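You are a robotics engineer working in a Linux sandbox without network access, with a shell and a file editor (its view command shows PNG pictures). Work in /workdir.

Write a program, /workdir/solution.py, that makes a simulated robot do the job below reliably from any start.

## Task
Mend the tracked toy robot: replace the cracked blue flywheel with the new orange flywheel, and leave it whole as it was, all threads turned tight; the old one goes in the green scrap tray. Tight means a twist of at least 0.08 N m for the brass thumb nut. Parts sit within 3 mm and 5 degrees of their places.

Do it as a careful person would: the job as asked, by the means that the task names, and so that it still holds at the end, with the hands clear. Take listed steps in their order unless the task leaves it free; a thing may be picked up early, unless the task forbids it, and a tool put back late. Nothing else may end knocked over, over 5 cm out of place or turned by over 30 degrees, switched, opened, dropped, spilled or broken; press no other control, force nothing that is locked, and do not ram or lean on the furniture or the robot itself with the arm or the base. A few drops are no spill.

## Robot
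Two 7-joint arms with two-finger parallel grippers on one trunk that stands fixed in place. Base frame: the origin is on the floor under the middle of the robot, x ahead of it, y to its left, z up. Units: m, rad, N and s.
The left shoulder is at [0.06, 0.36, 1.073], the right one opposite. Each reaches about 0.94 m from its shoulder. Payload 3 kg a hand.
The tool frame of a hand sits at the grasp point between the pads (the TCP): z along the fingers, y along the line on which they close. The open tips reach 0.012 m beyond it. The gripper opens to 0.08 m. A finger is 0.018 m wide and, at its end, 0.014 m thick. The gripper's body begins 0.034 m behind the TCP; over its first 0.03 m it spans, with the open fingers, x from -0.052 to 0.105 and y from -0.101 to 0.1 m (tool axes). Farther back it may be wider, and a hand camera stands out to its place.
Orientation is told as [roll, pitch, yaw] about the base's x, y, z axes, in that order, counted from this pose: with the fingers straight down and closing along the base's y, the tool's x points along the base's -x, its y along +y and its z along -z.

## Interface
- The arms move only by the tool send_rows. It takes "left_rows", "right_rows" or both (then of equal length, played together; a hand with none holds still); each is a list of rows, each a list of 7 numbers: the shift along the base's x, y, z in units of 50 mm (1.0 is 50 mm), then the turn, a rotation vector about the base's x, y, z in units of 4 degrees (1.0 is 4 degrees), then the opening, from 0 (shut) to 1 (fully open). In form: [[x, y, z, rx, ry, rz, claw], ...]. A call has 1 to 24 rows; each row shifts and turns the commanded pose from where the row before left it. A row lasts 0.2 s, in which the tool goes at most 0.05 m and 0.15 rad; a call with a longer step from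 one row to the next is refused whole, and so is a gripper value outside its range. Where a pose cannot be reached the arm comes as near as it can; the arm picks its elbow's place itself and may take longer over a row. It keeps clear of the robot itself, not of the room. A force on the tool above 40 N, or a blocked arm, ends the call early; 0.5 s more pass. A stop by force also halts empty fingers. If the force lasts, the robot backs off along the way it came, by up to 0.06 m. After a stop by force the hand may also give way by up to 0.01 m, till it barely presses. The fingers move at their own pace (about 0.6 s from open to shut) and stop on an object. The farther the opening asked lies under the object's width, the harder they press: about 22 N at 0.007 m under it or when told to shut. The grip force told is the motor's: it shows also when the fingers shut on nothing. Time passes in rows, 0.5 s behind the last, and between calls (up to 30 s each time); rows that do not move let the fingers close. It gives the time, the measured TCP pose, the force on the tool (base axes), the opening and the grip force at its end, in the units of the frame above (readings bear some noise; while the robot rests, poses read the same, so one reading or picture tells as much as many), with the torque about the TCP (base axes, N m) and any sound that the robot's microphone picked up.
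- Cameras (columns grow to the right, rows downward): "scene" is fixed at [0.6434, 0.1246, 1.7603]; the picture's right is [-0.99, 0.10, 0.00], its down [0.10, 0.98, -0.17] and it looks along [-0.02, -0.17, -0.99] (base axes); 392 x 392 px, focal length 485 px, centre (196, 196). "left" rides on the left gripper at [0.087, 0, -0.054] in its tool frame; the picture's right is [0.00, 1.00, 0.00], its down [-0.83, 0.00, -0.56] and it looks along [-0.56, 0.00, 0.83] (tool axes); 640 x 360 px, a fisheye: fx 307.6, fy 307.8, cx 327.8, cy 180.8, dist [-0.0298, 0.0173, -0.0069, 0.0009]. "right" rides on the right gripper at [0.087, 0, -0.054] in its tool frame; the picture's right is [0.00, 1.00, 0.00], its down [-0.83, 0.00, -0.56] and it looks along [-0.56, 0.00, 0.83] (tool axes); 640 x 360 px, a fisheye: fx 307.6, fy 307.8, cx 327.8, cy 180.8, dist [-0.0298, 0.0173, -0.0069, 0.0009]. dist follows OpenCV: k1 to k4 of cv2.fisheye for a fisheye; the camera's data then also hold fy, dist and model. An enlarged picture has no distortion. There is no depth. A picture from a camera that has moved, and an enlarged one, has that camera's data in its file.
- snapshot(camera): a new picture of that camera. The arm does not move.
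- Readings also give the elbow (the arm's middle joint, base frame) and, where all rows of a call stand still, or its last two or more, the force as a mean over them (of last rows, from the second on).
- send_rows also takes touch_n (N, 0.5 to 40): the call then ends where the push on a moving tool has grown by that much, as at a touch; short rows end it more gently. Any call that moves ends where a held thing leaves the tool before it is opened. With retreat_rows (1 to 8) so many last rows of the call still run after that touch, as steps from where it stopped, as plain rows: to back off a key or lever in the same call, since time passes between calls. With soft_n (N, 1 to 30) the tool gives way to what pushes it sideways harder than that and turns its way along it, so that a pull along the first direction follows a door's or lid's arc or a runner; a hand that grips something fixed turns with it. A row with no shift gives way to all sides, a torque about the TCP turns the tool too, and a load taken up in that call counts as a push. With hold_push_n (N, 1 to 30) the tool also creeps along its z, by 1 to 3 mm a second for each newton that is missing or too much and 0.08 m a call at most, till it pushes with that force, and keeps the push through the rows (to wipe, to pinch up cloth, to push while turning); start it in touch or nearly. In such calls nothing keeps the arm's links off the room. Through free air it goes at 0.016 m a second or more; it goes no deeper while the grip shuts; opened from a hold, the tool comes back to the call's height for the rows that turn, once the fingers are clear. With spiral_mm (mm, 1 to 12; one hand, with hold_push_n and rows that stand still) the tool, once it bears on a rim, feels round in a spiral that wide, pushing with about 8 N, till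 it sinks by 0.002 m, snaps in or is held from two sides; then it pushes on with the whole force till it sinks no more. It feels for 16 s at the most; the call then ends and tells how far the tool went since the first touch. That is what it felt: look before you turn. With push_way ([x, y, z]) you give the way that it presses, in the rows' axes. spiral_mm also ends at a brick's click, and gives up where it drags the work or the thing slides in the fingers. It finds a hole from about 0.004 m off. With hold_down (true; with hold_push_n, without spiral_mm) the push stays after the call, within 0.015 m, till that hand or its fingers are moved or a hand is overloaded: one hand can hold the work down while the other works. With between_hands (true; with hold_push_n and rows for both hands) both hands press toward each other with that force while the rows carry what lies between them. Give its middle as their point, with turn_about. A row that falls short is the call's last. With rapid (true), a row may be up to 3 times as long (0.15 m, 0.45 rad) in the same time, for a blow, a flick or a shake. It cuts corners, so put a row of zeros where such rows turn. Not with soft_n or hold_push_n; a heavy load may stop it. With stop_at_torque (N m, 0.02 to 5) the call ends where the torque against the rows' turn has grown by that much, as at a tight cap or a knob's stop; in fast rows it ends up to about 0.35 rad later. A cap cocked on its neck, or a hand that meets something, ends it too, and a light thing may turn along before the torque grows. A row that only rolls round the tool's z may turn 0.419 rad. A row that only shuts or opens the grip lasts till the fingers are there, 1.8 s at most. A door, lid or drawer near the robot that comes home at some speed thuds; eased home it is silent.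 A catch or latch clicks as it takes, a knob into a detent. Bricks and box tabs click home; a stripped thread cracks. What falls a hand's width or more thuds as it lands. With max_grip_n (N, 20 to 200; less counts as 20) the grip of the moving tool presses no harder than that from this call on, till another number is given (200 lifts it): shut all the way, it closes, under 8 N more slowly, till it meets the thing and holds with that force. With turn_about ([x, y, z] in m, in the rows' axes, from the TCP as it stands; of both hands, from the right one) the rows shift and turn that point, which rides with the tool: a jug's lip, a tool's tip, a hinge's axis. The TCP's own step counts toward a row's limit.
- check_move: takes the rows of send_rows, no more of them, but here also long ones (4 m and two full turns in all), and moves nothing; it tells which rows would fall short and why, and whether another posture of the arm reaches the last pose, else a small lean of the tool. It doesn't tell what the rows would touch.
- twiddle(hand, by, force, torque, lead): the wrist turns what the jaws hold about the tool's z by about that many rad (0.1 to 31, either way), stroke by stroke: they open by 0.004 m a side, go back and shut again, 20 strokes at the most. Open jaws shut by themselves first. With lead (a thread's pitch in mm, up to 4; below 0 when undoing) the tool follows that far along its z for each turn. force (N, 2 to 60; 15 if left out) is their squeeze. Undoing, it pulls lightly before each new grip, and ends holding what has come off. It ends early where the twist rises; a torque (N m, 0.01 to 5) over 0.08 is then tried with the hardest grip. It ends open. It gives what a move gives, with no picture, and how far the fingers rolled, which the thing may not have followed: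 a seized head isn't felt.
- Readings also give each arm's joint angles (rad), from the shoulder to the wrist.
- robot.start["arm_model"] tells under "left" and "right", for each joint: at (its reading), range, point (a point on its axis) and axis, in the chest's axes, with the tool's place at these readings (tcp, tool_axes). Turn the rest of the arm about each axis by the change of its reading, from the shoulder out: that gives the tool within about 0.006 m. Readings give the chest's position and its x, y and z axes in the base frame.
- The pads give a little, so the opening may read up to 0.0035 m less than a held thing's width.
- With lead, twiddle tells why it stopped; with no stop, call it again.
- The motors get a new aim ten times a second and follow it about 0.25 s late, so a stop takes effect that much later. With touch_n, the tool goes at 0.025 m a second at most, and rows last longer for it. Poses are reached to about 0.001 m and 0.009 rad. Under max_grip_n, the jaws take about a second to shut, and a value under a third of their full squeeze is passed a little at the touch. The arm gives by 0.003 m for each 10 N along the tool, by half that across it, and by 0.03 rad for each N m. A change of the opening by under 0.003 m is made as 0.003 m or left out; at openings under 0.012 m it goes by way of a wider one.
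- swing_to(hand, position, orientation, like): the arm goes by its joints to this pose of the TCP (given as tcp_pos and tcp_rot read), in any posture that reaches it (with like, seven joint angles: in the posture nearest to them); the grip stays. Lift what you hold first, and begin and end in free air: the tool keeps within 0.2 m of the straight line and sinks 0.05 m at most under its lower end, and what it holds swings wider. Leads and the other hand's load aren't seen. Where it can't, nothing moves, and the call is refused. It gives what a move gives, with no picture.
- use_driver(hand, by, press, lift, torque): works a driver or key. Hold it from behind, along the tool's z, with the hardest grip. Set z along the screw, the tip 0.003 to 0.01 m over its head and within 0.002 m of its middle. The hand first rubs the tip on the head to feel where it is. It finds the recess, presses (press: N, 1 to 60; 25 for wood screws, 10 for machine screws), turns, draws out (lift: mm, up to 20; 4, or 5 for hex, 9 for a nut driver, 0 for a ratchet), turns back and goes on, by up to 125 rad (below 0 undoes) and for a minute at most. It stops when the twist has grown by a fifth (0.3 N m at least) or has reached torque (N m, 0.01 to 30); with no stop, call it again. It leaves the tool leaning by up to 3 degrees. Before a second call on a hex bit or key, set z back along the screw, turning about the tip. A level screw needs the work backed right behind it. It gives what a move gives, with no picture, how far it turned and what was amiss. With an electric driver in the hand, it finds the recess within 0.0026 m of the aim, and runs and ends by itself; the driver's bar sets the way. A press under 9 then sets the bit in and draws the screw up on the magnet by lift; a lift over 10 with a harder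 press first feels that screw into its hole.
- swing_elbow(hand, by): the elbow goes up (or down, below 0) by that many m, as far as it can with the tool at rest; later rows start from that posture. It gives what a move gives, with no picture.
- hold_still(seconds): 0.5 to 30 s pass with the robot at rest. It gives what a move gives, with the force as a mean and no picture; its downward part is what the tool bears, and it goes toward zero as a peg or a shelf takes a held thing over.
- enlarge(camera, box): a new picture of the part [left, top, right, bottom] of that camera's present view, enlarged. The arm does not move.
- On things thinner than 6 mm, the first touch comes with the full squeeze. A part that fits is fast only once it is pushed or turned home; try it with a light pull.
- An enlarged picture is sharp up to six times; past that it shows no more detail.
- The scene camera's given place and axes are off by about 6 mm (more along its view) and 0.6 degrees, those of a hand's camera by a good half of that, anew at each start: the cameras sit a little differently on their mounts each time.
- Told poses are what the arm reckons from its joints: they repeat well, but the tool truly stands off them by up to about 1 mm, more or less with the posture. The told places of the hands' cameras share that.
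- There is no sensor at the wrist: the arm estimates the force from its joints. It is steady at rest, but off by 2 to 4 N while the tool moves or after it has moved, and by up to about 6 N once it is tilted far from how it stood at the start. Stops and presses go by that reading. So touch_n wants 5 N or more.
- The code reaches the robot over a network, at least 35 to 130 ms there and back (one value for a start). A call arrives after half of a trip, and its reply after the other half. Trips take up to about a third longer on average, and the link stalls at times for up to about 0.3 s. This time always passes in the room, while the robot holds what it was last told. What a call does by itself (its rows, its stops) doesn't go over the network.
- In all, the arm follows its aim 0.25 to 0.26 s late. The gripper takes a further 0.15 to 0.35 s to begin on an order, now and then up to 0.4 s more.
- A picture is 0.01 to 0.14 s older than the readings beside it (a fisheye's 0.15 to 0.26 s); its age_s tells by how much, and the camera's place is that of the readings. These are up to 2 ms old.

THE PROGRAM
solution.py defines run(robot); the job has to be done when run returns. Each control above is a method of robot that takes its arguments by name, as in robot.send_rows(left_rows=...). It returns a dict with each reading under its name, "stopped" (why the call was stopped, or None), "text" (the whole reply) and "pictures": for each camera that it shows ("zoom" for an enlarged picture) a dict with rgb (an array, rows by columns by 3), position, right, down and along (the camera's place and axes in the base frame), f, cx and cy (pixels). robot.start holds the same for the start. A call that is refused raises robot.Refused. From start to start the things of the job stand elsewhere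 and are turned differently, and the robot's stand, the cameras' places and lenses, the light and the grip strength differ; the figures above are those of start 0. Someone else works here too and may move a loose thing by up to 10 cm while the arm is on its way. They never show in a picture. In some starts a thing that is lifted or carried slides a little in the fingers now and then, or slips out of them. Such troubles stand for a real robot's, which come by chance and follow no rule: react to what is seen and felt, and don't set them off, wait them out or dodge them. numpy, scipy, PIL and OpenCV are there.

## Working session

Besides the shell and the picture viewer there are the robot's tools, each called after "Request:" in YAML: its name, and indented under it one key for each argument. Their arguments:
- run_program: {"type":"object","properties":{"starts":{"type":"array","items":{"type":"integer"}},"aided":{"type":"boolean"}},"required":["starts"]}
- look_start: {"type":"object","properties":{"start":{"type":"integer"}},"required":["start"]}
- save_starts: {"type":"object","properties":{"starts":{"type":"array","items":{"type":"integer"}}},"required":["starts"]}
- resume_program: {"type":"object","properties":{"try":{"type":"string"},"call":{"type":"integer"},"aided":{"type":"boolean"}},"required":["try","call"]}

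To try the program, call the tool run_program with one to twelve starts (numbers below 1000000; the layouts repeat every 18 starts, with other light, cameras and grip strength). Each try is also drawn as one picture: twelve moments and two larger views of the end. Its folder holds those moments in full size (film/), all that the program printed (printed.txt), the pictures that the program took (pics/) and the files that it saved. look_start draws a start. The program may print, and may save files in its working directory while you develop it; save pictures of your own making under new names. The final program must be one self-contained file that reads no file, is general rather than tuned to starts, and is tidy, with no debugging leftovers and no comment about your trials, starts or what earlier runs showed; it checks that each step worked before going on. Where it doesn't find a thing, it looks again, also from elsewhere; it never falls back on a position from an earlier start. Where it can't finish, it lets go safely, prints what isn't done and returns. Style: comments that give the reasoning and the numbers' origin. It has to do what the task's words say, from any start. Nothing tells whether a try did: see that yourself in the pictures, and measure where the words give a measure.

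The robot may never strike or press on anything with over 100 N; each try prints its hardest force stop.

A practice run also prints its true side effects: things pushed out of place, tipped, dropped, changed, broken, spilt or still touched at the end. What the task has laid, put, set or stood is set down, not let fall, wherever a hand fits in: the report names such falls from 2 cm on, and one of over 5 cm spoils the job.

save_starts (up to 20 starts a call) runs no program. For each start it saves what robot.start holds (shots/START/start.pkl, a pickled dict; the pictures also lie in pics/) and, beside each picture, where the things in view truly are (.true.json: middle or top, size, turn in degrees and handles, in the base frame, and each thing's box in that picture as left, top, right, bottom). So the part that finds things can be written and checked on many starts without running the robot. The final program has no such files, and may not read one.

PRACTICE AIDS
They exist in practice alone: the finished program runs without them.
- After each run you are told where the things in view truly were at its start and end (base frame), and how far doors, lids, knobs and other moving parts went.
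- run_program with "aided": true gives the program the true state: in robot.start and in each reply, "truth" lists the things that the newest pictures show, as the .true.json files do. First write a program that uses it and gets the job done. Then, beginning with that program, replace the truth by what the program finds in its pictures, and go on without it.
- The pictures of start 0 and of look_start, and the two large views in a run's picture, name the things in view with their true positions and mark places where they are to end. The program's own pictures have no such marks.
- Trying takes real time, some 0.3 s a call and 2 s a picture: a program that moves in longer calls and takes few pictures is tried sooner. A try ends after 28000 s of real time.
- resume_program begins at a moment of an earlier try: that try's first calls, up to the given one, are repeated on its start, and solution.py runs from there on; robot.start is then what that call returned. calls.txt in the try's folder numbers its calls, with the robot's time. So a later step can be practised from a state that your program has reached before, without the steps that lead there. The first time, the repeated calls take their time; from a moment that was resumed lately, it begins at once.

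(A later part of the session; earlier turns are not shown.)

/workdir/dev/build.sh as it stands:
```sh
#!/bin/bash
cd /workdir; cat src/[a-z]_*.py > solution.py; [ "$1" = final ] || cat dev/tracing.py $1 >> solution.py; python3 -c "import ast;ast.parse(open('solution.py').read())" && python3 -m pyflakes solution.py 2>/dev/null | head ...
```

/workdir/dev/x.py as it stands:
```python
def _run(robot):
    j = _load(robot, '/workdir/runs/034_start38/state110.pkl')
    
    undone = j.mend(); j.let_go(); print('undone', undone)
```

```bash
cd /workdir; cat src/e_job.py
```

```text
# ---------------------------------------------------------------------------------------------
# Finding and following the things

WHEELS = ("old", "new")
FOUND = 0.5         # a right fit is borne out along 0.6 or more of its edges, a wrong one along under 0.4
HOVER = 45 * MM     # from this far above its grip the hand's camera has a part in plain view
ON_AXIS = 5 * MM    # only a part with the stud in its bore can rest this near to the stud's axis


def correct_camera(sightings, level):
    """The camera's correction and the part's place that make all sightings of a level part agree,
    and the worst misfit in units of the expected error. `level` is the part's height, if known."""
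    def misfits(unknown):
        shift, turn, place = unknown[:3], rotation(unknown[3:6]), unknown[6:]
        rows = []
        for view, pose in sightings:
            told = View(view.picture, np.zeros(6))
            point, axis = view.axes @ (pose.at - view.eye), view.axes @ pose.axes[:, 2]
            far = np.linalg.norm(point)
            rows += [(told.eye + (shift + turn @ point) @ told.axes - place) / (0.005 * far),
                     (turn @ axis @ told.axes)[:2] / (0.03 * far)]
        # A hand's camera sits about 4 mm and 0.006 rad off its told place.
        rows += [shift / (4 * MM), unknown[3:6] / 0.006, [0 if level is None else (place[2] - level) / (0.2 * MM)]]
        return np.concatenate(rows)

    result = least_squares(misfits, np.r_[np.zeros(6), sightings[-1][1].at], x_scale=MM)
    return result.x[:6], result.x[6:], abs(result.fun[:-7]).max()


class Bench:
    """Knows where the things are, and moves the hands among them."""

    def __init__(self, robot):
        self.robot = robot
        self.scene = Camera(robot, "scene")
        self.hands = [Hand(robot, "left"), Hand(robot, "right")]
        self.table = 0.8        # a table's usual height: only the middle of the first search
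        self.where = {}         # the pose of each thing that is not in a hand
        self.fallen = set()     # the parts that may no longer lie level
        self.unsure = False     # whether they have to be looked for again
        self.clutter = None
        self.worker = None      # the hand that reaches the stud best
        self.rounds = 0         # of looking at a part from all sides
        self.area = None        # the corners of the part of the table on which the things stood
        self.toy_yaw = None     # as the toy was found
        self.lugs = None        # the old wheel's yaw on the toy

    def seat(self, kind):
        return self.where["toy"].at + (NUT_TOP if kind == "nut" else WHEEL_TOP) * UP

    def on_stud(self, kind):
        """A nut counts as on once the stud is in its bore, whether or not the thread has taken."""
        if kind not in self.where or "toy" not in self.where or self.where[kind].tilt > 0.3:
            return False
        off = self.where[kind].at - self.seat(kind)
        return np.linalg.norm(off[:2]) < ON_AXIS and -5 * MM < off[2] < 2.5 * MM + THREAD * (kind == "nut")

    def stack(self):
        return [kind for kind in RADIUS if self.on_stud(kind)]

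    def on_table(self, kind):
        return kind in self.where and self.where[kind].at[2] < self.table + HEIGHT[kind] + 8 * MM \
            and not self.in_tray(kind)

    def over_tray(self, point):
        return abs(self.where["tray"].relative(Pose(point)).at[:2]).max() < 42 * MM

    def in_tray(self, kind):
        return kind in self.where and self.over_tray(self.where[kind].at) \
            and self.where[kind].at[2] < self.table + TRAY_RIM

    def carrier(self):
        return next((hand for hand in self.hands if hand.load), None)

    def terrain(self, *omit):
        things = tuple((kind, pose) for kind, pose in self.where.items() if kind not in omit)
        return terrain_of(self.clutter, np.count_nonzero(self.clutter.solid), things, self.table)

    def clear_heights(self, hand, aims):
        """For each aim, the lowest height at which the hand and its load pass 16 mm from everything."""
        if self.clutter is None:
            return aims[:, 2]
        outline = hand.outline(aims[-1, 6])
        if hand.load:
            outline = np.vstack([outline, *solids(hand.load, hand.held), hand.held.points(-HEIGHT[hand.load] * UP)])
        return aims[:, 2] + self.terrain().shortfall(outline, aims[:, :3], tool_axes(aims[:, 3:6]), 16 * MM)

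    def travel(self, hand, at, angles, gap=None, or_higher=False):
        """Go to a pose in a straight line, rising only as far as the things on the way demand, so
        that a load is never higher than it has to be."""
        for other in self.hands:
            if other is not hand:
                self.park(other)
        goal, step = hand.changed(at, angles, gap), (15 if hand.load else 40) * MM
        legs = int(max(np.linalg.norm(goal[:3] - hand.aim[:3]) / step, abs(goal - hand.aim)[3:6].sum() / 0.135)) + 1
        line = np.linspace(hand.changed(gap=gap), goal, 5 * legs + 1)
        needed = maximum_filter1d(self.clear_heights(hand, line), 11)[::5]
        path = line[::5]
        path[:, 2] = np.maximum(path[:, 2], needed)
        # No dipping between two high stretches.
        path[:, 2] = np.minimum(np.maximum.accumulate(path[:, 2]), np.maximum.accumulate(path[::-1, 2])[::-1])
        if or_higher:
            goal[2] = max(goal[2], self.clear_heights(hand, goal[None])[0])
        path = np.vstack([path, goal, goal])
        for aim in path:
            aim[:3] = hand.within_reach(aim[:3], aim[3:6])
        if not hand.follow(path, step):
            raise Retry(f"the {hand.name} hand was stopped on its way")
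        # After an early stop the robot's aim and the one kept here can differ by a little.
        hand.aim[:3] += 0.4 * (hand.pose.at - hand.aim[:3])

    def park(self, hand):
        if not hand.load and not hand.parked:
            if not hand.follow([hand.changed([*hand.aim[:2], max(hand.aim[2], self.table + 0.2)]),
                                hand.changed(hand.home, [0, 0, 0])]):
                raise Retry(f"the {hand.name} hand was stopped on its way back")
            hand.parked = True

    def model(self, kind):
        """The thing's model, less the edges that are hidden by what sits on the stud."""
        if kind == "toy":
            return MODEL[kind].covered([(0, 25, -21, -11), (24, 6, -21, -11), (-24, 6, -21, -11), (0, 12.5, -11, 9)])
        if kind in WHEELS and self.on_stud(kind):
            return WHEEL.covered([(0, 7, 0, 6), (0, 12.3, 5, 20)] if self.on_stud("nut") else [(0, 3, 0, 11)])
        return MODEL[kind]

    def measure(self, view, kind, guess, reach, depth, lean=0.05):
        """The thing's pose in this picture, or None if it is not near the guess."""
        if view is None:
            return None
        if kind in RADIUS:
            pose = fit(view, self.model(kind), guess, reach, depth, lean=lean)
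        else:
            pose = fit_flat(view.green() if kind == "tray" else view, self.model(kind), guess, reach, 0.6)
        return pose if pose.share > FOUND else None

    def see(self, camera, kind, guess, reach=12 * MM, depth=12 * MM, by_colour=True):
        """Take an enlarged picture and measure the thing in it."""
        view = camera.close(guess.at, SPAN[kind] + reach + 4 * MM)
        if view is None:
            return None
        if camera is self.carrier():
            view.block(np.vstack(solids(camera.load, camera.pose.carry(camera.held))))
        pose = self.measure(view, kind, guess, reach, depth)
        # A part that has fallen may lie any way up, and the nut's outline is much the same upside down.
        if kind in self.fallen and not (pose and pose.share > 0.88):
            middle = (pose or guess).points(-HEIGHT[kind] / 2 * UP)
            other = fit_tumbled(view, kind, middle, reach, min(depth, 40 * MM))
            # From as far off as the scene camera, a slight tilt is hard to tell from none.
            margin = 0.15 if camera is self.scene and other.tilt < 0.4 else 0.02
            if other.share > (pose.share + margin if pose else FOUND + 0.1):
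                pose = other
        return None if pose and by_colour and kind in RADIUS and not colour_fits(view, kind, pose) else pose

    def search(self, camera, wide, kind):
        """Look closely at the likeliest places in a wide picture."""
        if kind in RADIUS:
            # A part may lie on the table or on the toy; at first the table's height is open, too.
            level, lift, depth = 35 * MM, 0, (0.06 if self.clutter else 0.12)
        else:
            level, lift, depth = 27 * MM, (STUD_TIP if kind == "toy" else 0) - 27 * MM, 0
        for guess in candidates(wide, kind, self.table + level, 4):
            # In a wide picture the toy's two red ends are much alike.
            for turn in (0, TURN / 2) if kind == "toy" else (0,):
                pose = self.see(camera, kind, upright(guess.at + lift * UP, guess.yaw + turn), depth=depth)
                if pose:
                    return pose
        return None

    def lookouts(self, kind):
        """Bring the hands' cameras to one view after another: from two sides over the place where
        the thing was last, then over the table in front of each arm."""
        places = [(hand, np.array([0.62, 0.15 * hand.side, 0])) for hand in self.hands]
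        if kind in self.where:
            last = self.where[kind].at
            places.insert(0, (min(self.hands, key=lambda hand: (not hand.calibrated, apart(hand.shoulder, last))), last))
        for hand, place in places:
            for yaw in np.linspace(*hand.yaw_range(place), 7)[1::2]:
                at = np.array([*place[:2], self.table + 0.24]) - 0.05 * heading(yaw)
                self.travel(hand, at, [0, 0, yaw], or_higher=True)
                yield hand

    def looks_for(self, kind, wide):
        """One look after another: where it was, all over the scene picture, on the stud, then with the hands."""
        if kind in self.where:
            yield self.see(self.scene, kind, self.where[kind])
        yield self.search(self.scene, wide, kind)
        if kind in RADIUS and "toy" in self.where:
            yield self.see(self.scene, kind, upright(self.seat(kind)))
        # A loaded hand looks only from where it is. What it does not find, its own arm may well hide.
        for hand in [self.carrier()] if self.carrier() else self.lookouts(kind):
            yield self.search(hand, hand.wide(), kind)
        if self.carrier():
            yield self.where[kind]

    def find(self, kind, wide):
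        pose = next(filter(None, self.looks_for(kind, wide)), None)
        for hand in self.hands:
            self.park(hand)
        if pose is None:
            self.fallen.update({kind} & RADIUS.keys())
            raise Lost(f"the {NAME[kind]} is nowhere to be seen")
        return pose

    def at_rest(self, kind, pose, view):
        """The scene camera tells distances only to 10 mm or so: put a part at the height of what it lies on."""
        height = pose.at[2] - lowest(kind, pose) if pose.tumbled else HEIGHT[kind]
        seat = self.seat(kind)[2]
        at = view.at_height(pose.at, np.clip(pose.at[2], seat, seat + THREAD * (kind == "nut")))
        if pose.tumbled or apart(at, self.where["toy"].at) > ON_AXIS:
            at = view.at_height(pose.at, self.table + height + TRAY_FLOOR * self.over_tray(pose.at))
        return Pose(at, pose.axes) if abs(at[2] - pose.at[2]) < 22 * MM else pose

    def find_all(self):
        for hand in self.hands:
            self.park(hand)
        wide = self.scene.wide()
        for kind in ("toy", "tray", *RADIUS):
            if not any(hand.load == kind for hand in self.hands):
                pose = self.find(kind, wide)
                self.where[kind] = self.at_rest(kind, pose, wide) if kind in RADIUS else pose
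        return wide

    def note(self, kind, pose):
        """Keep a part's new pose. If it is on the stud, the toy and the other parts there have moved with it."""
        if self.on_stud(kind):
            shift = (pose.at - self.where[kind].at) * [1, 1, 0]
            for other in ("toy", *self.stack()):
                self.where[other] = self.where[other].shifted(shift)
        self.where[kind] = pose.shifted(max(0, self.table - lowest(kind, pose)) * UP) if kind in RADIUS else pose

    def inspect(self, hand, kind):
        """Measure a thing from where the hand is now. Its place tells well enough which wheel it is."""
        pose = self.see(hand, kind, self.where[kind], by_colour=False)
        if pose is None:
            raise Lost(f"the {NAME[kind]} is not where it was")
        self.note(kind, pose)
        if not pose.tumbled:
            self.fallen.discard(kind)
        return pose

    def orbit(self, hand, kind, high):
        """Bring the hand's camera to four sides of a part, each round to others than the round before."""
        self.rounds += high
        yaws = np.linspace(*hand.yaw_range(self.where[kind].at) + [0.3, -0.3], 4) + (0, 0, 0.3, -0.3)[self.rounds % 4]
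        for yaw in yaws if high else yaws[::-1]:
            at = self.where[kind].at + (0.22 * UP - 0.08 * heading(yaw) if high else 0.065 * UP)
            self.travel(hand, at, [0, 0, yaw], gap=0.08, or_higher=True)
            yield self.where[kind]

    def circle(self, hand, kind, sightings, high, level):
        """Look at a part from four sides and correct the camera by it. From high up, also return
        wide pictures for the map."""
        pictures = []
        for part in self.orbit(hand, kind, high):
            if high:
                pictures.append(hand.wide())
            doubt = 12 * MM if sightings else 25 * MM
            view = hand.close(part.at, SPAN[kind] + doubt)
            pose = self.measure(view, kind, part, doubt, doubt)
            if pose:
                sightings.append((view, pose))
                fix, place, misfit = correct_camera(sightings, level)
                if misfit > 6:
                    raise Lost(f"the {NAME[kind]} moved while it was being measured")
                hand.fix = fix
                self.note(kind, upright(place, pose.yaw))
        if len(sightings) < (2 if high else 5):
            raise Lost(f"the {NAME[kind]} could not be seen from enough sides")
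        return [View(view.picture, hand.fix, view.blocked) for view in pictures]

    def calibrate(self, hand, kind):
        """Correct a hand's camera on a level part at rest, and fill in the map round that part."""
        if self.where[kind].tumbled:
            kind = min(RADIUS, key=lambda kind: (self.where[kind].tumbled, apart(hand.shoulder, self.where[kind].at)))
        if self.on_stud(kind):
            kind = self.stack()[-1]
        level = self.seat(kind)[2] if self.on_stud(kind) else self.table + HEIGHT[kind] if self.on_table(kind) else None
        sightings = []
        for view in self.circle(hand, kind, sightings, True, level):
            self.clutter.carve(view, self.where, self.table)
        self.circle(hand, kind, sightings, False, level)
        hand.calibrated = True

    def extend_map(self, hand, kind):
        """Where there seems to be no room, more views may show that the map is only too cautious."""
        if not hand.calibrated:
            self.calibrate(hand, kind)
        for _ in self.orbit(hand, kind, True):
            self.clutter.carve(hand.wide(), self.where, self.table)

    def survey(self):
        """Find the things, map the table round the toy, and calibrate the hand that will work on it."""
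        self.clutter, self.where, sightings = None, {}, []
        for hand in self.hands:
            self.park(hand)
        wheel = self.where["old"] = self.find("old", self.scene.wide())
        self.table = wheel.at[2] - WHEEL_TOP - STUD_TIP
        hand = self.worker = max(self.hands, key=lambda hand: hand.spare_reach(wheel.at, FINGERS_DOWN))
        pictures = self.circle(hand, "old", sightings, True, None)
        self.park(hand)
        wheel = self.where["old"]
        self.table = wheel.at[2] - WHEEL_TOP - STUD_TIP
        seen = self.see(self.scene, "old", wheel, 25 * MM, 30 * MM)
        if seen:
            self.scene.shift(wheel.at - seen.at)
        self.where["nut"] = upright(wheel.at + HEIGHT["nut"] * UP)
        pictures.append(self.find_all())
        if self.stack() != ["nut", "old"]:
            raise Lost("the old wheel and the nut are not seen on the toy")
        # Looking straight down, the scene camera tells these angles best.
        self.toy_yaw = self.where["toy"].yaw
        self.lugs = self.where["old"].yaw - self.toy_yaw
        self.clutter = Clutter(wheel.at)
        for view in pictures:
            self.clutter.carve(view, self.where, self.table)
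        places = [self.where[kind].at[:2] for kind in ("toy", "tray", "new")]
        self.area = np.min(places, 0), np.max(places, 0)
        self.circle(hand, "old", sightings, False, None)

        # Pictures leave the height open by a few mm, so feel for the top of the nut.
        nut, held = self.where["nut"].at * [1, 1, 0] + (self.where["old"].at[2] + HEIGHT["nut"]) * UP, grip_on(0)
        yaw = STEPS[rate(hand, held, nut, STEPS, 12 * MM, self.terrain("toy", *self.stack())).argmax()]
        self.travel(hand, nut + (TIP + 15 * MM) * UP, [0, 0, yaw], gap=12 * MM)
        touched = not hand.rise(-30 * MM, step=1.5 * MM, touch_n=TOUCH)
        level = hand.pose.at[2] - TIP - HEIGHT["nut"]
        hand.rise(HOVER)
        hand.fix, place, misfit = correct_camera(sightings, level)
        if not touched or misfit > 6 or abs(hand.fix[:3]).max() > 15 * MM:
            raise Lost("the nut was not felt where it was seen")
        error = (level - WHEEL_TOP - STUD_TIP - self.table) * UP
        self.table += error[2]
        self.scene.shift(error)
        self.where = {kind: pose.shifted(error) for kind, pose in self.where.items()}
        self.where["toy"] = upright(place - WHEEL_TOP * UP, self.where["toy"].yaw)
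        for kind in ("old", "nut"):
            self.where[kind] = upright(self.seat(kind), self.where[kind].yaw)
        hand.calibrated = True
```

```bash
cd /workdir; sed -n 1,330p src/f_steps.py
```

```text
# ---------------------------------------------------------------------------------------------
# Taking and placing the parts

NUT_GAP = 36 * MM       # the opening at which the hand turns freely round the nut

Place = namedtuple("Place", "top cost yaw", defaults=(0, None))     # yaw: of a wheel's lugs, if it matters
Grip = namedtuple("Grip", "hand held yaw width")


class Handler(Bench):
    """Picks parts up, lays them down and puts them on the stud."""

    def __init__(self, robot):
        super().__init__(robot)
        self.refused = []       # places where a part found no footing
        self.missed = []        # the grips that have been tried in vain since the last good one

    def rating(self, hand, kind, held, top, yaws, gap):
        if apart(top, self.where["toy"].at) > ON_AXIS:
            return rate(hand, held, top, yaws, gap, self.terrain(kind))
        # Upright fingers are clear of the toy all round the stud, so the hand must not lean there.
        if held.axes[2, 2] > -np.cos(0.15):
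            return np.full(len(yaws), -np.inf)
        return rate(hand, held, top, yaws, gap, self.terrain(kind, "toy", *self.stack()))

    def grips(self, kind):
        """Each way to take a part, with a score for each yaw of the hand, counted from the part's."""
        part = self.where[kind]
        yaws = part.yaw + STEPS
        closing = abs(heading(yaws + TURN / 4) @ part.axes)     # the line on which the pads close, in the part's axes
        widths = {2 * RADIUS[kind]: 0}
        if kind in WHEELS:
            # On the rim, a pad is clear of the lugs from 40 degrees off. The lugs' ends will do, too.
            off_lugs = np.degrees(np.arctan2(closing[:, 1], closing[:, 0]))
            widths = {48 * MM: np.interp(off_lugs, [40, 60], [-0.4, 0], left=-np.inf),
                      58 * MM: np.where(off_lugs < (20 if part.tumbled else 2.5), -0.8, -np.inf)}
        # The pads have to meet a tumbled part's rim squarely, and the hand should be able to lean it level.
        slant = np.arctan2(heading(yaws) @ part.upper_side, part.upper_side[2]) * part.tumbled
        for hand, pitch, width in product(self.hands, LEANS, widths):
            held = grip_on(HEIGHT[kind] - 2.5 * MM, pitch)
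            scores = self.rating(hand, kind, held, grip_point(kind, part), yaws, width + 14 * MM)
            scores += widths[width] - 2 * abs(pitch) - 0.5 * (not hand.calibrated)
            scores -= 4 * abs(pitch - slant - np.clip(pitch - slant, LEANS[0], LEANS[-1]))
            scores -= np.interp(closing[:, 2], [0.05, 0.2], [0, 1], right=np.inf)
            scores -= 0.3 * sum(abs(yaws - grip.yaw) < 0.4 for grip in self.missed if grip.hand is hand)
            if scores.max() > -np.inf:
                yield Grip(hand, held, part.yaw, width), scores

    def placings(self, kind, grip, part_yaw, place):
        """Scores for going from each yaw of the hand (rows) to each yaw at the place (columns), and those yaws."""
        yaws = grip.yaw + STEPS + (0 if place.yaw is None else wrap(place.yaw - part_yaw, TURN / 2))
        turns = STEPS - STEPS[:, None]
        scores = self.rating(grip.hand, kind, grip.held, place.top, yaws, grip.width + 8 * MM) - 0.05 * abs(turns)
        if place.yaw is not None:
            scores[abs(wrap(turns, TURN / 2)) > 0.01] = -np.inf
        return scores - place.cost, yaws

    def choose_grip(self, kind, places):
        """The best grip that suits both the part's present place and one of these, or None."""
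        best, choice = -np.inf, None
        for grip, taking in self.grips(kind):
            for place in places:
                scores = taking + self.placings(kind, grip, grip.yaw, place)[0].max(1)
                if scores.max() > best:
                    best, choice = scores.max(), grip._replace(yaw=grip.yaw + STEPS[scores.argmax()])
        return choice

    def choose_place(self, hand, places):
        """The best of these places for the part as it is held now, and the hand's yaw there, or None."""
        grip, best, choice = Grip(hand, hand.held, hand.aim[5], hand.width), -np.inf, None
        for place in places:
            scores, yaws = self.placings(hand.load, grip, hand.pose.carry(hand.held).yaw, place)
            scores = scores[len(STEPS) // 2]
            if scores.max() > best:
                best, choice = scores.max(), (place, yaws[scores.argmax()])
        return choice

    def spots(self, kind):
        """Free places on the table from which the hand that works on the stud can take the part again.
        The table's edge is not known, so they keep to where things stood, or a little to the far side."""
        low, high = self.area
        tops = box(np.arange(low[0] - 0.02, high[0] + 0.06, 0.015), np.arange(low[1] - 0.02, high[1] + 0.1, 0.015),
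                   [self.table + HEIGHT[kind]])
        terrain, now = self.terrain(kind), self.where[kind].at if kind in self.where else self.carrier().pose.at
        free = [terrain.top(tops, SPAN[kind] + margin) <= self.table + MM for margin in (20 * MM, 32 * MM, 45 * MM)]
        usable = (free[0] & (apart(tops, self.where["tray"].at) > 0.07)
                  & (self.worker.spare_reach(tops, FINGERS_DOWN) > 10 * MM))
        for place in self.refused:
            usable &= apart(tops, place) > 0.03
        cost = (3 * apart(tops, self.where["toy"].at) + 3 * apart(tops, now) - 0.5 * np.sum(free, 0)
                + 10 * apart(tops, np.clip(tops[:, :2], low, high)))
        order = np.flatnonzero(usable)[cost[usable].argsort()]
        return [Place(tops[i], cost[i]) for i in (*order[:8], *order[8::10][:12])]

    def close_on(self, kind, grip):
        """Come down round a part and shut the fingers on it. It is measured from above and again
        between the fingers, since it may be moved at any time."""
        hand, planned = grip.hand, self.where[kind]
        at, angles = levelling(grip.held, grip_point(kind, planned), grip.yaw)
        self.travel(hand, at + HOVER * UP, angles, gap=grip.width + 14 * MM)
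        seen = self.inspect(hand, kind)
        turned = wrap(seen.yaw - planned.yaw, TURN / 2) if kind in WHEELS else 0
        if apart(seen.at, planned.at) > 5 * MM or abs(seen.at - planned.at)[2] > 3 * MM \
                or max(abs(turned), planned.relative(seen).tilt) > 0.15:
            raise Retry(f"the {NAME[kind]} lies otherwise than was planned for")
        at, angles = levelling(grip.held, grip_point(kind, seen), grip.yaw + turned)
        if hand.move(at + HOVER / 2 * UP, angles, step=10 * MM, touch_n=TOUCH):
            hand.move(at, step=4 * MM, touch_n=TOUCH)
        if hand.pose.at[2] - at[2] > 2 * MM:
            raise Retry(f"the fingers met something on their way down to the {NAME[kind]}")
        if apart(self.inspect(hand, kind).at, seen.at) > 3 * MM:
            raise Retry(f"the {NAME[kind]} was moved")
        hand.move(gap=0)
        if not hand.grips(grip.width):
            hand.move(gap=grip.width + 14 * MM)
            raise Lost(f"the fingers did not shut on the {NAME[kind]}")

    def take(self, kind, places):
        """The hand that holds the part, in a grip that suits one of the places; None if there is no such grip."""
        if self.carrier():
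            return self.carrier()
        grip = self.choose_grip(kind, places)
        while grip and not grip.hand.calibrated:
            self.calibrate(grip.hand, kind)
            grip = self.choose_grip(kind, places)
        if grip is None:
            return None
        self.missed.append(grip)
        self.close_on(kind, grip)
        self.missed.clear()
        hand, from_stud = grip.hand, self.on_stud(kind)
        held = hand.pose.relative(self.where[kind])
        if from_stud and kind == "nut":
            self.try_lifting_nut(hand)
        way_up = self.where["toy"].at[2] + HEIGHT[kind] - self.where[kind].at[2] if from_stud else 0
        hand.load, hand.held, hand.width, hand.doubts = kind, held, grip.width, 0
        del self.where[kind]
        if not hand.rise(way_up + 8 * MM, step=4 * MM):
            raise Retry(f"the {NAME[kind]} could not be lifted")
        self.inspect_load(hand)
        return hand

    def try_lifting_nut(self, hand):
        """If the thread still holds, the toy comes up with the nut: lift only 4 mm and look."""
        wheel = self.stack()[-1]
        before = self.where[wheel]
        hand.rise(4 * MM, step=2 * MM)
        after = self.see(hand, wheel, before, 5 * MM, 6 * MM, by_colour=False) if wheel != "nut" else before
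        if after is None or after.at[2] - before.at[2] > 2 * MM:
            hand.rise(-4 * MM, step=2 * MM)
            hand.move(gap=NUT_GAP)
            raise Retry("the nut is not free of the thread yet")

    def inspect_load(self, hand):
        """Measure how the part sits in the fingers: it may have slid. Returns its pose in the room."""
        kind, guess = hand.load, hand.pose.carry(hand.held)
        view = hand.close(guess.at, SPAN[kind] + 10 * MM)
        for swing in (0, 0.3, -0.3):    # it can only swing about the line on which the fingers close
            swung = Pose(guess.at, rotation(swing * hand.pose.axes[:, 1]) @ guess.axes)
            pose = self.measure(view, kind, swung, 8 * MM, 8 * MM, lean=0.15)
            if pose and hand.grips(hand.width):
                hand.held = hand.pose.relative(pose)
                return pose
        hand.move()     # for a fresh reading of the opening
        raise Retry(f"the {NAME[kind]} is not seen between the fingers")

    def lower_onto(self, hand, top):
        """Lower the load until it bears on something. True if that is at the height expected."""
        level = levelling(hand.held, top, hand.aim[5])[0][2]
        if hand.aim[2] < level + 5 * MM or hand.rise(level + 4 * MM - hand.aim[2], step=4 * MM, touch_n=TOUCH):
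            hand.rise(level - 8 * MM - hand.aim[2], step=1.5 * MM, touch_n=TOUCH)
        if not hand.grips(hand.width):
            raise Lost(f"the {NAME[hand.load]} slipped out of the fingers")
        return abs(hand.pose.at[2] - level) < 4 * MM

    def release(self, hand):
        self.where[hand.load] = hand.pose.carry(hand.held)
        hand.load = None
        hand.move(gap=hand.width + 8 * MM)
        hand.rise(HOVER, step=12 * MM)

    def lay(self, hand, places, in_tray=False):
        # A part that the hand cannot bring level touches down early, with its edge or a fingertip.
        kind, (at, angles) = hand.load, levelling(hand.held, np.zeros(3), 0)
        corners = Pose(at, tool_axes(angles)).points(np.vstack([*solids(kind, hand.held), hand.outline(hand.width)]))
        early = (0.5 * MM - corners[:, 2].min() - HEIGHT[kind]) * UP
        choice = self.choose_place(hand, [place._replace(top=place.top + early) for place in places])
        if choice is None:
            raise Retry(f"there is no room to lay the {NAME[kind]} down")
        top, yaw = choice[0].top, choice[1]
        self.travel(hand, *levelling(hand.held, top + (TRAY_RIM + 8 * MM if in_tray else 12 * MM) * UP, yaw))
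        if in_tray:
            tray = self.inspect(hand, "tray")
            if apart(tray.at, top) > 4 * MM:
                raise Retry("the tray stands otherwise than was planned for")
        now = self.inspect_load(hand)
        hand.move(*levelling(hand.held, np.array([*top[:2], now.at[2]]), yaw))
        if not self.lower_onto(hand, top):
            self.refused.append(top)
            hand.rise(20 * MM)
            raise Lost(f"the {NAME[kind]} found no footing where it was to be laid")
        self.release(hand)
        self.inspect(hand, kind)

    def turn_over(self, giver):
        """Pass an upside-down nut to the other hand, which then holds it the right way up. The two face
        each other with their fingers crosswise, high enough for their bodies to clear what is on the table."""
        taker = next(hand for hand in self.hands if hand is not giver)
        middle = np.array([min(np.mean(self.area, 0)[0], 0.65), 0, self.table + 0.24])
        giving, taking = ([-hand.side * TURN / 4, hand.side * TURN / 8, 0] for hand in (giver, taker))
        x, _, z = giver.held.axes[:, 2]
        giving = tool_axes(giving) @ rotation([0, -np.arctan(x / z), 0])    # less the lean that it took the nut with
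        self.travel(giver, middle + [0, 0.04 * giver.side, 0], [0, 0, 0])
        arrived = giver.move(middle, Rotation.from_matrix(giving @ FINGERS_DOWN).as_euler("xyz"), step=15 * MM)
        grip, along = grip_on(HEIGHT["nut"] - 4 * MM), tool_axes(taking)[:, 2]
        if arrived and taker.move(middle - 0.1 * along, taking, gap=NUT_GAP + 6 * MM):
            with suppress(Retry):
                nut = self.inspect_load(giver)
                at = nut.at - tool_axes(taking) @ grip.at
                if taker.move(at - 25 * MM * along) and taker.move(at, step=5 * MM):
                    taker.move(gap=0)
        if taker.grips(giver.width):
            taker.load, taker.held, taker.width = "nut", taker.pose.relative(nut), giver.width
            giver.load, giver, taker = None, taker, giver
        # From here on the giver is the hand that has the nut.
        taker.move(gap=NUT_GAP + 6 * MM)
        taker.move(taker.aim[:3] - 0.08 * taker.pose.axes[:, 2], step=15 * MM)
        self.park(taker)
        giver.move(angles=[0, 0, 0])
        if not giver.calibrated:    # then the other camera has told better where the nut is
            held, seen = giver.held, self.inspect_load(giver)
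            giver.shift(giver.pose.carry(held).at - seen.at)
            giver.held = held

    def set_aside(self, kind):
        """Lay a part level on a free place on the table."""
        spots = self.spots(kind)
        hand = self.take(kind, spots)
        if hand is None:
            self.extend_map(min(self.hands, key=lambda hand: apart(hand.shoulder, self.where[kind].at)), kind)
            raise Retry(f"there is no way to take the {NAME[kind]}")
        if kind == "nut" and hand.pose.carry(hand.held).inverted:
            self.turn_over(hand)
        self.lay(self.carrier(), spots)

    def inspect_stud(self, hand):
        """Measure the stud's tip, past the load. A wheel on the stud gives its distance more exactly."""
        toy, stack = self.where["toy"], self.stack()
        view = hand.close(toy.at - 12 * MM * UP, 32 * MM)
        if view:
            view.block(np.vstack(solids(hand.load, hand.pose.carry(hand.held))))
            wheel = stack and self.measure(view, stack[0], self.where[stack[0]], 10 * MM, 6 * MM)
            if wheel:
                self.note(stack[0], wheel)
                tip = refine(view, STUD.covered([(0, 24, -21, -11)]), upright(wheel.at - WHEEL_TOP * UP),
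                             [1 * MM, 1 * MM, 0.05 * MM, 0.002, 0.002, 0.001], (1, 0.6, 0.3, 0.2))
            else:
                tip = fit(view, STUD, upright(toy.at), 10 * MM, 4 * MM, lean=0.01)
            if tip.share > FOUND and abs(tip.at[2] - toy.at[2]) < 4 * MM:
                self.where["toy"] = upright([*tip.at[:2], toy.at[2]], toy.yaw)
                return tip.at
        raise Lost("the stud is not where it was")

    def inspect_heading(self, hand):
        toy = self.where["toy"]
        seen = self.measure(hand.wide(), "toy", toy, 3 * MM, 0)
        if seen:
            self.where["toy"] = upright(toy.at, seen.yaw)
        return seen is not None

    def mount(self, kind, lugs=None):
        """Put a part on the stud; `lugs` is a wheel's yaw on the toy. If no grip suits both ends of
        the way, the part is first laid where a better one can be had."""
        def seat():
            return [Place(self.seat(kind), 0, None if lugs is None else self.where["toy"].yaw + lugs)]

        hand = self.take(kind, seat())
        # The bore forgives about 1 mm. After a miss, measure anew and try a little to each side.
        for aside in 0.8 * MM * np.array([[0, 0, 0], [0, 0, 0], [1, 0, 0], [-1, 0, 0], [0, 1, 0], [0, -1, 0]]):
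            choice = hand and self.choose_place(hand, seat())
            if not choice:
                return self.set_aside(kind)
            # From this high the camera sees the stud past the part.
            view_point = self.where["toy"].at + (36 * MM if kind == "nut" else 55 * MM) * UP
            self.travel(hand, *levelling(hand.held, view_point, choice[1]))
            tip = self.inspect_stud(hand)
            part, yaw = self.inspect_load(hand), hand.aim[5]
            if lugs is not None:
                self.inspect_heading(hand)
                yaw += np.clip(wrap(seat()[0].yaw - part.yaw, TURN / 2), -0.2, 0.2)
            hand.settle(*levelling(hand.held, tip + aside + (HEIGHT[kind] + 3 * MM) * UP, yaw))
            hand.rise(-7.5 * MM, step=2 * MM)
            if self.inspect_load(hand).at[2] < tip[2] + HEIGHT[kind] - 2.5 * MM:
                self.lower_onto(hand, self.seat(kind) + THREAD * (kind == "nut") * UP)
                self.release(hand)
                self.inspect(hand, kind)
                return None
            hand.rise(12 * MM, step=4 * MM)
        self.set_aside(kind)
        raise Retry(f"the {NAME[kind]} would not go on the stud")


# ---------------------------------------------------------------------------------------------
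# The job

TOOTH = TURN / 24       # of the nut's knurl
FIRM_PUSH = 15          # N; under it the toy stands a twist of over 0.15 N m before it slides round


class Job(Handler):
    def __init__(self, robot):
        super().__init__(robot)
        self.tight_height = None    # of the nut over the wheel, as it was found
        self.press = 8 * MM         # how much lower the hand has to aim for the firm push
        self.scrapped = self.tight = self.checked = False

    def over_nut(self):
        """Bring the hand over the nut. Returns the range of yaws in which it is free to turn there."""
        hand, top = self.worker, self.seat("nut")
        low, high = hand.yaw_range(top)
        yaws = np.arange(low + 0.2, high - 0.2, 0.05)
        at, angles = levelling(grip_on(HEIGHT["nut"]), top, yaws)
        room = self.terrain("toy", *self.stack()).room(hand.outline(NUT_GAP), at, tool_axes(angles))
        room *= hand.spare_reach(at, tool_axes(angles)) > 2 * MM
        for least, width in ((3, 1.2), (2, 1), (1, 3 * TOOTH)):
            runs, count = label(room >= least)
            arc = max((yaws[runs == k + 1] for k in range(count)), key=len, default=yaws[:1])
            if arc[-1] - arc[0] >= width:
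```

```bash
cd /workdir; sed -n 331,600p src/f_steps.py; cat dev/tracing.py; cat dev/xbase2.py; cat dev/resume.sh
```

```text
                self.travel(hand, self.where["nut"].at + HOVER * UP, [0, 0, arc.mean()], gap=NUT_GAP)
                return arc[0], arc[-1]
        self.extend_map(hand, "nut")
        raise Retry("the hand has no room to turn the nut")

    def nut_rise(self):
        """How far the nut stands above its tight place, to about 0.15 mm, from one picture of it and the wheel."""
        view = self.worker.close(self.where["nut"].at - 8 * MM * UP, 40 * MM)
        stack = self.stack()
        nut = self.measure(view, "nut", self.where["nut"], 12 * MM, 8 * MM)
        if nut:
            self.note("nut", nut)
        wheel = nut and self.measure(view, stack[-1], self.where[stack[-1]], 5 * MM, 5 * MM)
        if not wheel or stack != self.stack():
            raise Lost("the nut is not on the wheel as it was")
        self.where[stack[-1]] = wheel
        if self.tight_height is None:
            self.tight_height = nut.at[2] - wheel.at[2]
        return nut.at[2] - wheel.at[2] - self.tight_height

    def inspect_toy(self):
        """Measure the nut, the wheel and the toy's heading. Returns the nut's rise."""
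        rise = self.nut_rise()
        if not self.inspect_heading(self.worker):
            self.worker.rise(HOVER, step=15 * MM)
            if not self.inspect_heading(self.worker):
                raise Lost("the toy's heading cannot be made out")
        return rise

    def stroke(self, start, turn, press):
        """Grip the nut with the hand at the yaw `start` and turn it (above 0 undoes it). The toy stands
        loose, so the hand also pushes it on the table, by aiming `press` lower. Returns that push."""
        hand, nut = self.worker, self.where["nut"]
        at = nut.at + (TIP - HEIGHT["nut"] + 3.5 * MM) * UP     # the fingertips stay 3.5 mm over the wheel
        back = hand.changed(at, [0, 0, start])
        if not hand.follow([hand.changed(at), back, [*back[:6], 0]], 8 * MM) or not hand.grips(2 * RADIUS["nut"]):
            hand.move(gap=NUT_GAP)
            raise Lost("the fingers did not shut on the nut")
        pressed = at - press * UP
        turned = hand.follow([hand.changed(pressed), hand.changed(pressed, [0, 0, start + turn])])
        push = hand.read("force")[2]
        # Ease off before opening, or the fingertips would spring onto the wheel.
        eased = [*hand.aim[:2], hand.pose.at[2]]
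        hand.follow([hand.changed(eased), hand.changed(eased, gap=NUT_GAP)])
        if not turned:
            raise Lost("the hand was stopped while it turned the nut")
        seat = self.seat("nut")[2]
        self.where["nut"] = upright([*nut.at[:2], np.clip(nut.at[2] + LEAD * turn / TURN, seat, seat + THREAD)], nut.yaw)
        return push

    def spin(self, arc, turns):
        """Run the loose nut along its thread, in strokes as long as there is room for."""
        count = int(np.ceil(abs(turns) * TURN / (arc[1] - arc[0])))
        turn = turns * TURN / count
        for _ in range(count):
            self.stroke(np.mean(arc) - turn / 2, turn, self.press / 2)

    def firm_strokes(self, arc, way):
        """Work the nut at the stiff end of its thread (`way` 1 undoes it), in strokes so short that the toy
        cannot swing far. The arm's torque reading is too rough for a twist of 0.08 N m, so the camera judges:
        a nut that follows a stroke of 1.5 teeth ends half a tooth off. Yields, for each stroke,
        whether the nut moved on the stud, and how far it dragged the toy along."""
        for count in range(26):
            toy, nut = self.where["toy"].yaw, self.where["nut"].yaw
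            # Each grip begins two whole teeth back from where the last one ended, so it sits square at once.
            push = self.stroke(np.mean(arc) - way * (count % 4) * TOOTH / 2, way * 1.5 * TOOTH, self.press)
            # The arm is twice as soft when stretched out as it is near the trunk.
            self.press = np.clip(self.press * np.clip(FIRM_PUSH / max(push, 1), 0.85, 1.15), 6 * MM, 11.5 * MM)
            self.inspect_toy()
            dragged = wrap(self.where["toy"].yaw - toy)
            yield abs(wrap(self.where["nut"].yaw - nut - dragged, TOOTH)) > TOOTH / 5, way * dragged

    def loosen(self, arc):
        """The thread is stiff over its last 35 degrees: three strokes in a row get the nut past that."""
        free = swing = 0
        for moved, dragged in self.firm_strokes(arc, 1):
            free, swing = (free + 1 if moved and dragged < 0.05 else 0), swing + dragged
            if free == 3:
                return
            if swing > 1:
                break
        raise Retry("the nut does not come loose")

    def remove_nut(self):
        arc = self.over_nut()
        rise = self.inspect_toy()
        if rise < 0.5 * MM:
            self.loosen(arc)
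        elif rise > THREAD - LEAD:
            # A nut that has fallen back on the stud jams on the end of the thread until it is run on a little.
            self.spin(arc, -1)
            rise = self.nut_rise()
        while rise < THREAD - 2 * LEAD:
            before = rise
            self.spin(arc, 2.25)
            rise = self.nut_rise()
            if rise - before < LEAD:
                raise Retry("the nut does not come up")
        # Half a turn more than the rest of the thread allows for the error of the measured rise.
        self.spin(arc, max(THREAD - rise, 0) / LEAD + 0.5)
        self.worker.rise(HOVER, step=15 * MM)
        self.set_aside("nut")

    def scrap_old(self):
        place = [Place(self.where["tray"].at + (TRAY_FLOOR + HEIGHT["old"]) * UP)]
        hand = self.take("old", place)
        if hand and self.choose_place(hand, place):
            self.lay(hand, place, in_tray=True)
        elif not self.in_tray("old"):
            self.set_aside("old")
        self.scrapped = self.in_tray("old")

    def tighten(self):
        """Spin the nut down until it is nearly home, since the toy would swing round with a long
        stroke that went too far. Then go on firmly until the nut turns no more: until it drags the
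        toy along, or slips in the pads at their full squeeze. Either takes over 0.12 N m."""
        arc = self.over_nut()
        rise = self.nut_rise()
        while rise > 0.7 * MM:
            before, turns = rise, min(2.25, (rise - 0.45 * MM) / LEAD)
            self.spin(arc, -turns)
            rise = self.nut_rise()
            if turns > 1 and before - rise < turns * LEAD / 3:
                self.worker.rise(HOVER, step=15 * MM)
                self.set_aside("nut")
                raise Retry("the thread did not take")
        self.inspect_toy()
        strokes = []
        for stroke in self.firm_strokes(arc, -1):
            strokes.append(stroke)
            moved, dragged = np.transpose(strokes)
            if len(strokes) >= 2 and dragged[-3:].sum() > 0.12 or len(strokes) >= 4 and not moved[-4:].any():
                self.check_tight()
                return
        raise Retry("the nut does not get tight")

    def check_tight(self):
        self.worker.move(self.where["nut"].at + HOVER * UP, step=15 * MM)
        self.tight, self.checked = self.inspect_toy() < 0.5 * MM, False

    def toy_error(self):
        return wrap(self.toy_yaw - self.where["toy"].yaw)

    def straighten_toy(self):
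        """Turn the toy back by its tight nut. With no push on it, it slides at a fifth of the nut's twist."""
        arc = self.over_nut()
        self.inspect_toy()
        longest = arc[1] - arc[0] - TOOTH
        turn = np.clip(self.toy_error(), -longest, longest)
        start = np.mean(arc) - turn / 2
        self.stroke(start + wrap(self.where["nut"].yaw - start, TOOTH), turn, -1 * MM)
        self.check_tight()

    def lug_error(self):
        return wrap(self.where["toy"].yaw + self.lugs - self.where["new"].yaw, TURN / 2)

    def align_wheel(self):
        """The wheel spins freely on its hub: rest the fingertips on it, with about 5 N, and turn its
        lugs to where the old wheel's stood."""
        hand, arc = self.worker, self.over_nut()
        self.inspect_toy()
        turn = np.clip(self.lug_error(), arc[0] - arc[1], arc[1] - arc[0])
        touching, start = self.where["new"].at + TIP * UP, np.mean(arc) - turn / 2
        hand.move(touching + 20 * MM * UP, [0, 0, start])
        if hand.move(touching - 3 * MM * UP, step=4 * MM):
            hand.move(angles=[0, 0, start + turn])
        self.check_tight()

    def last_look(self):
        """With the hands clear, see that everything is still where it belongs."""
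        self.look_again()
        self.checked = self.stack() == ["nut", "new"] and self.in_tray("old")

    def next_step(self):
        """What has to be done next, as (its name, the step), judged by where the things are now."""
        for kind in ("nut", "new"):
            if kind in self.where and self.where[kind].tumbled:
                return f"lay the {NAME[kind]} level again", partial(self.set_aside, kind)
        if not self.on_stud("new"):
            if self.on_stud("nut"):
                return "take off the nut", self.remove_nut
            if not self.on_table("nut"):
                return "lay the nut aside", partial(self.set_aside, "nut")
        if not (self.scrapped and self.in_tray("old")):
            return "lay the old wheel in the tray", self.scrap_old
        if not self.on_stud("new"):
            return "put on the new wheel", partial(self.mount, "new", self.lugs)
        if not self.on_stud("nut"):
            self.tight = False
            return "put the nut back on", partial(self.mount, "nut")
        if not self.tight:
            return "tighten the nut", self.tighten
        # Half of what the task allows: 30 degrees for a thing, 5 for a part.
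        if abs(self.toy_error()) > np.radians(15):
            return "turn the toy back", self.straighten_toy
        if abs(self.lug_error()) > np.radians(2.5):
            return "set the wheel's lugs straight", self.align_wheel
        return (None, None) if self.checked else ("check the finished toy", self.last_look)

    def back_off(self):
        """After a step has failed: open fingers that have lost their load, and lift empty ones clear."""
        for hand in self.hands:
            if hand.load and not hand.grips(hand.width):
                self.fallen.add(hand.load)
                self.release(hand)
                self.robot.hold_still(seconds=1)    # let the part come to rest
                self.unsure = True
            elif not hand.load and hand.aim[2] < self.table + 0.11:
                hand.rise(HOVER, step=12 * MM)

    def look_again(self):
        """A loaded hand is in the way of a full search, so at the second doubt it lays its load down."""
        hand = self.carrier()
        if hand:
            hand.doubts += 1
            if hand.doubts == 2:
                self.set_aside(hand.load)
        toy = self.where["toy"]
        self.find_all()
        # The work hardly shifts the toy. If someone else has moved it, that is not to be undone.
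        if apart(self.where["toy"].at, toy.at) > 20 * MM:
            self.toy_yaw += self.where["toy"].yaw - toy.yaw

    def mend(self):
        """Returns what is left undone, or None."""
        tries = Counter()
        while True:
            name, step = (("find the things", self.survey) if not (self.worker and self.worker.calibrated)
                          else ("find the things again", self.look_again) if self.unsure else self.next_step())
            if step is None:
                return None
            tries[name] += 1
            if tries[name] > 8:
                return name
            try:
                self.unsure = False
                step()
            except (Retry, self.robot.Refused) as reason:
                print(f"Trying to {name}: {reason}.")
                self.unsure = isinstance(reason, Lost)
                self.back_off()

    def let_go(self):
        """Set down whatever is still held, at worst right where it is, and take the hands away."""
        hand = self.carrier()
        if hand:
            with suppress(Retry):
                self.set_aside(hand.load)
            if hand.load:
                hand.move([*hand.aim[:2], self.table + TIP], step=3 * MM, touch_n=TOUCH)
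                self.release(hand)
        for hand in self.hands:
            with suppress(Retry):
                self.park(hand)


def run(robot):
    job = Job(robot)
    undone = job.mend()
    job.let_go()
    print(f"Not done: could not {undone}, nor do what comes after it." if undone else "The toy robot is mended.")


# ======================= development tracing (not part of the final program) =======================
import json as _json, pickle as _pickle, time as _time, traceback as _tb
_T = {'f': None, 'n': 0, 'job': None, 'depth': 0}
np.set_printoptions(precision=4, suppress=True, linewidth=200)
def _log(*a):
    j = _T['job']; t = max(float(h.reply['time_s']) for h in j.hands) if j else 0
    _T['f'].write(f"{t:6.1f} " + '  ' * _T['depth'] + ' '.join(str(x) for x in a) + '\n'); _T['f'].flush()
def _fmt(x):
    if isinstance(x, Pose): return f"<{np.round(x.at,4).tolist()} yaw {np.degrees(x.yaw):.1f} tilt {np.degrees(x.tilt):.1f} s {x.share:.2f}>"
    if isinstance(x, Camera): return x.name
    if isinstance(x, View): return f"pic{getattr(x,'n','')}"
    if isinstance(x, Grip): return f"Grip({x.hand.name} lean {np.arcsin(x.held.axes[0,2]):.2f} yaw {x.yaw:.2f} w {x.width:.3f})"
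    if isinstance(x, Place): return f"Place({np.round(x.top,3).tolist()})"
    if isinstance(x, (list, tuple)): return '[' + ' '.join(_fmt(y) for y in x[:3 if x and not isinstance(x[0], float) else 30]) + ']'
    if isinstance(x, float): return f"{x:.4f}"
    if isinstance(x, np.ndarray): return str(np.round(x, 4).tolist())
    return str(x)[:40]
def _wrap(cls, name, enter=True):
    f = getattr(cls, name)
    def g(self, *a, **k):
        if enter: _log(name, *map(_fmt, a)); _T['depth'] += 1
        try: r = f(self, *a, **k)
        finally: _T['depth'] -= enter
        if not enter: _log(name, *map(_fmt, a[:2]), '->', _fmt(r))
        elif r is not None: _log('  ->', _fmt(r))
        return r
    setattr(cls, name, g)
for _n in 'survey find_all calibrate take close_on try_lifting_nut lay set_aside mount remove_nut scrap_old tighten align_wheel last_look back_off release find'.split(): _wrap(Job, _n)
for _n in 'choose_grip choose_place over_nut nut_rise lower_onto inspect_stud lug_error'.split(): _wrap(Job, _n, False)
for _n in 'loosen straighten_toy spin turn_over extend_map'.split(): _wrap(Job, _n)
_stroke = Job.stroke
def _s(self, start, turn, press):
    _T.update(stroking=True, st=[]); r = _stroke(self, start, turn, press); _T['stroking'] = False
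    if abs(turn) < 0.5 or press < 0: _log(f'stroke {np.degrees(start):.0f} {np.degrees(turn):.0f} press {press*1000:.1f} F {r:.0f}', *_T['st'][:2])
    return r
Job.stroke = _s
_firm = Job.firm_strokes
def _fs(self, arc, way):
    for m, d in _firm(self, arc, way):
        _log(f'FIRM moved {m} dragged {np.degrees(d):.1f}'); yield m, d
Job.firm_strokes = _fs
def _wrapfit(name):
    f = globals()[name]
    def g(view, model, guess, *a, **k):
        r = f(view, model, guess, *a, **k)
        if k.get('lean') != 0.2: _log(name, _fmt(view), model.edges.__name__[:-6], _fmt(r), 'off', np.round((r.at - guess.at) * 1000, 1).tolist())
        return r
    globals()[name] = g
_wrapfit('fit'); _wrapfit('fit_flat')
_ft = fit_tumbled
def fit_tumbled(view, kind, *a):
    t = _time.time(); _T['depth'] += 3; r = _ft(view, kind, *a); _T['depth'] -= 3; _log('TUMBLED', _fmt(view), kind, _fmt(r), f'{_time.time()-t:.1f}s'); return r
_cc = correct_camera
def correct_camera(s, level):
    r = _cc(s, level); _log('camera', np.round(r[0][:3] * 1000, 1), np.round(np.degrees(r[0][3:]), 2), r[1], f'misfit {r[2]:.1f}', level); return r
def _wrappic(name):
    f = getattr(Camera, name)
    def g(self, *a):
        v = f(self, *a)
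        if v is None: _log('not in view'); return v
        _T['n'] += 1; v.n = _T['n']; cv2.imwrite(f'p{v.n:03d}.png', v.rgb[..., ::-1]); j = _T['job']
        e = dict(n=v.n, camera=self.name, how=name, cam={k: x for k, x in v.picture.items() if k != 'rgb'}, fix=v.fix, where={k: (p.at, p.axes) for k, p in j.where.items()}, table=j.table,
                 read={k: x for k, x in getattr(self,'reply',{}).items() if k.startswith(self.name)})
        with open('pics.pkl', 'ab') as o: _pickle.dump(e, o)
        return v
    setattr(Camera, name, g)
_wrappic('wide'); _wrappic('close')
_follow = Hand.follow
def _f(self, w, *a, **k):
    r = _follow(self, w, *a, **k)
    tr = {t['name']: t for t in self.reply.get('truth', []) if 'centre' in t}
    if tr and _T.get('stroking'):
        n, t = tr.get('brass thumb nut'), tr.get('tracked toy robot')
        if n and t: _T['st'].append(f"[n{wrap(n['yaw']-t['yaw'],360):.0f} t{t['yaw']:.0f} M{self.read('moment')[2]:.2f}]")
    if not r: _log('STOP', self.name, str(self.reply['stopped'])[:75], 'goal', np.array(w)[-1], 'at', self.pose.at, 'F', self.read('force'), 'gap', self.read('finger_gap'))
    return r
Hand.follow = _f
_carve = Clutter.carve
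def _c(self, view, where, table):
    _carve(self, view, where, table); t = Terrain(self, where, table).heights
    cv2.imwrite('map.png', cv2.applyColorMap((np.sqrt(t / 0.2) * 255).clip(0, 255).astype(np.uint8), cv2.COLORMAP_TURBO)[::-1])
Clutter.carve = _c
_init = Job.__init__
def _i(self, robot): _init(self, robot); _T['job'] = self
Job.__init__ = _i
_print = print
def print(*a): _log('PRINT', *a); _print(*a)
class _Rb:
    def __init__(s, r): s.r, s.calls = r, 0; s.start, s.Refused = r.start, r.Refused
    def __getattr__(s, k):
        f = getattr(s.r, k)
        def g(**a): s.calls += 1; s.last = f(**a); return s.last
        return g
def _dump(j):
    d = {k: v for k, v in j.__dict__.items() if k not in ('robot', 'scene', 'hands', 'worker', 'where', 'clutter', 'missed')}
    def cam(c): return {k: ((v.at, v.axes, 'P') if isinstance(v, Pose) else v) for k, v in c.__dict__.items() if k != 'robot'}
    for c in j.hands: c.reply = {k: v for k, v in c.reply.items() if k != 'pictures'}
    import gzip; _pickle.dump((d, [cam(c) for c in (j.scene, *j.hands)], j.hands.index(j.worker), {k: (p.at, p.axes) for k, p in j.where.items()}, j.clutter.__dict__), gzip.open(f'state{j.robot.calls}.pkl', 'wb', 1)); _log('STATE', j.robot.calls)
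def _load(robot, path):
    import gzip; d, cams, w, where, cl = _pickle.load(gzip.open(path)); j = Job.__new__(Job); j.missed = []; j.__dict__.update(d); j.robot = robot; objs = []
    for cls, c in zip((Camera, Hand, Hand), cams):
        o = cls.__new__(cls); o.__dict__.update({k: (Pose(*v[:2]) if isinstance(v, tuple) and v[-1] == 'P' else v) for k, v in c.items()}); o.robot = robot; objs.append(o)
    j.scene, j.hands = objs[0], objs[1:]; j.worker = j.hands[w]; j.where = {k: Pose(*v) for k, v in where.items()}; j.clutter = Clutter.__new__(Clutter); j.clutter.__dict__.update(cl); _T['job'] = j; return j
_ns = Job.next_step
def _n2(self): _dump(self); return _ns(self)
Job.next_step = _n2
_run = run
def run(robot):
    _T.update(f=open('trace.txt', 'w'), n=0, depth=0, job=None); t0 = _time.time()
    try: _run(_Rb(robot))
    except Exception: print(_tb.format_exc()[-900:])
    _log('END pictures', _T['n'], 'real', round(_time.time() - t0))
def _truth(j, kind):
    name = {'nut': 'brass thumb nut', 'new': 'orange flywheel', 'old': 'cracked blue flywheel'}[kind]
    t = [t for t in j.robot.snapshot(camera='scene').get('truth', []) if t['name'] == name and 'centre' in t]
    return t and (t[0]['centre'], t[0]['tilt'])
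def _until(j, done, most=8):
    for _ in range(most):
        if not j.unsure and done(): return True
        name, step = ('again', j.look_again) if j.unsure else j.next_step()
        try: j.unsure = False; step()
        except (Retry, j.robot.Refused) as r:
            print(f'Trying to {name}: {r}.'); j.unsure = isinstance(r, Lost); j.back_off()
def _report(j, kind, label):
    w = j.where[kind]; _print(label, kind, 'truth', _truth(j, kind), 'seen', np.round(w.points(-HEIGHT[kind] / 2 * UP), 3), round(np.degrees(w.tilt)), flush=True)
#!/bin/bash
# resume.sh run call : build a program that goes on from that state
cd /workdir; cat > dev/x.py <<F
def _run(robot):
    j = _load(robot, '/workdir/runs/$1/state$2.pkl')
    $3
    undone = j.mend(); j.let_go(); print('undone', undone)
F
dev/build.sh dev/x.py
```

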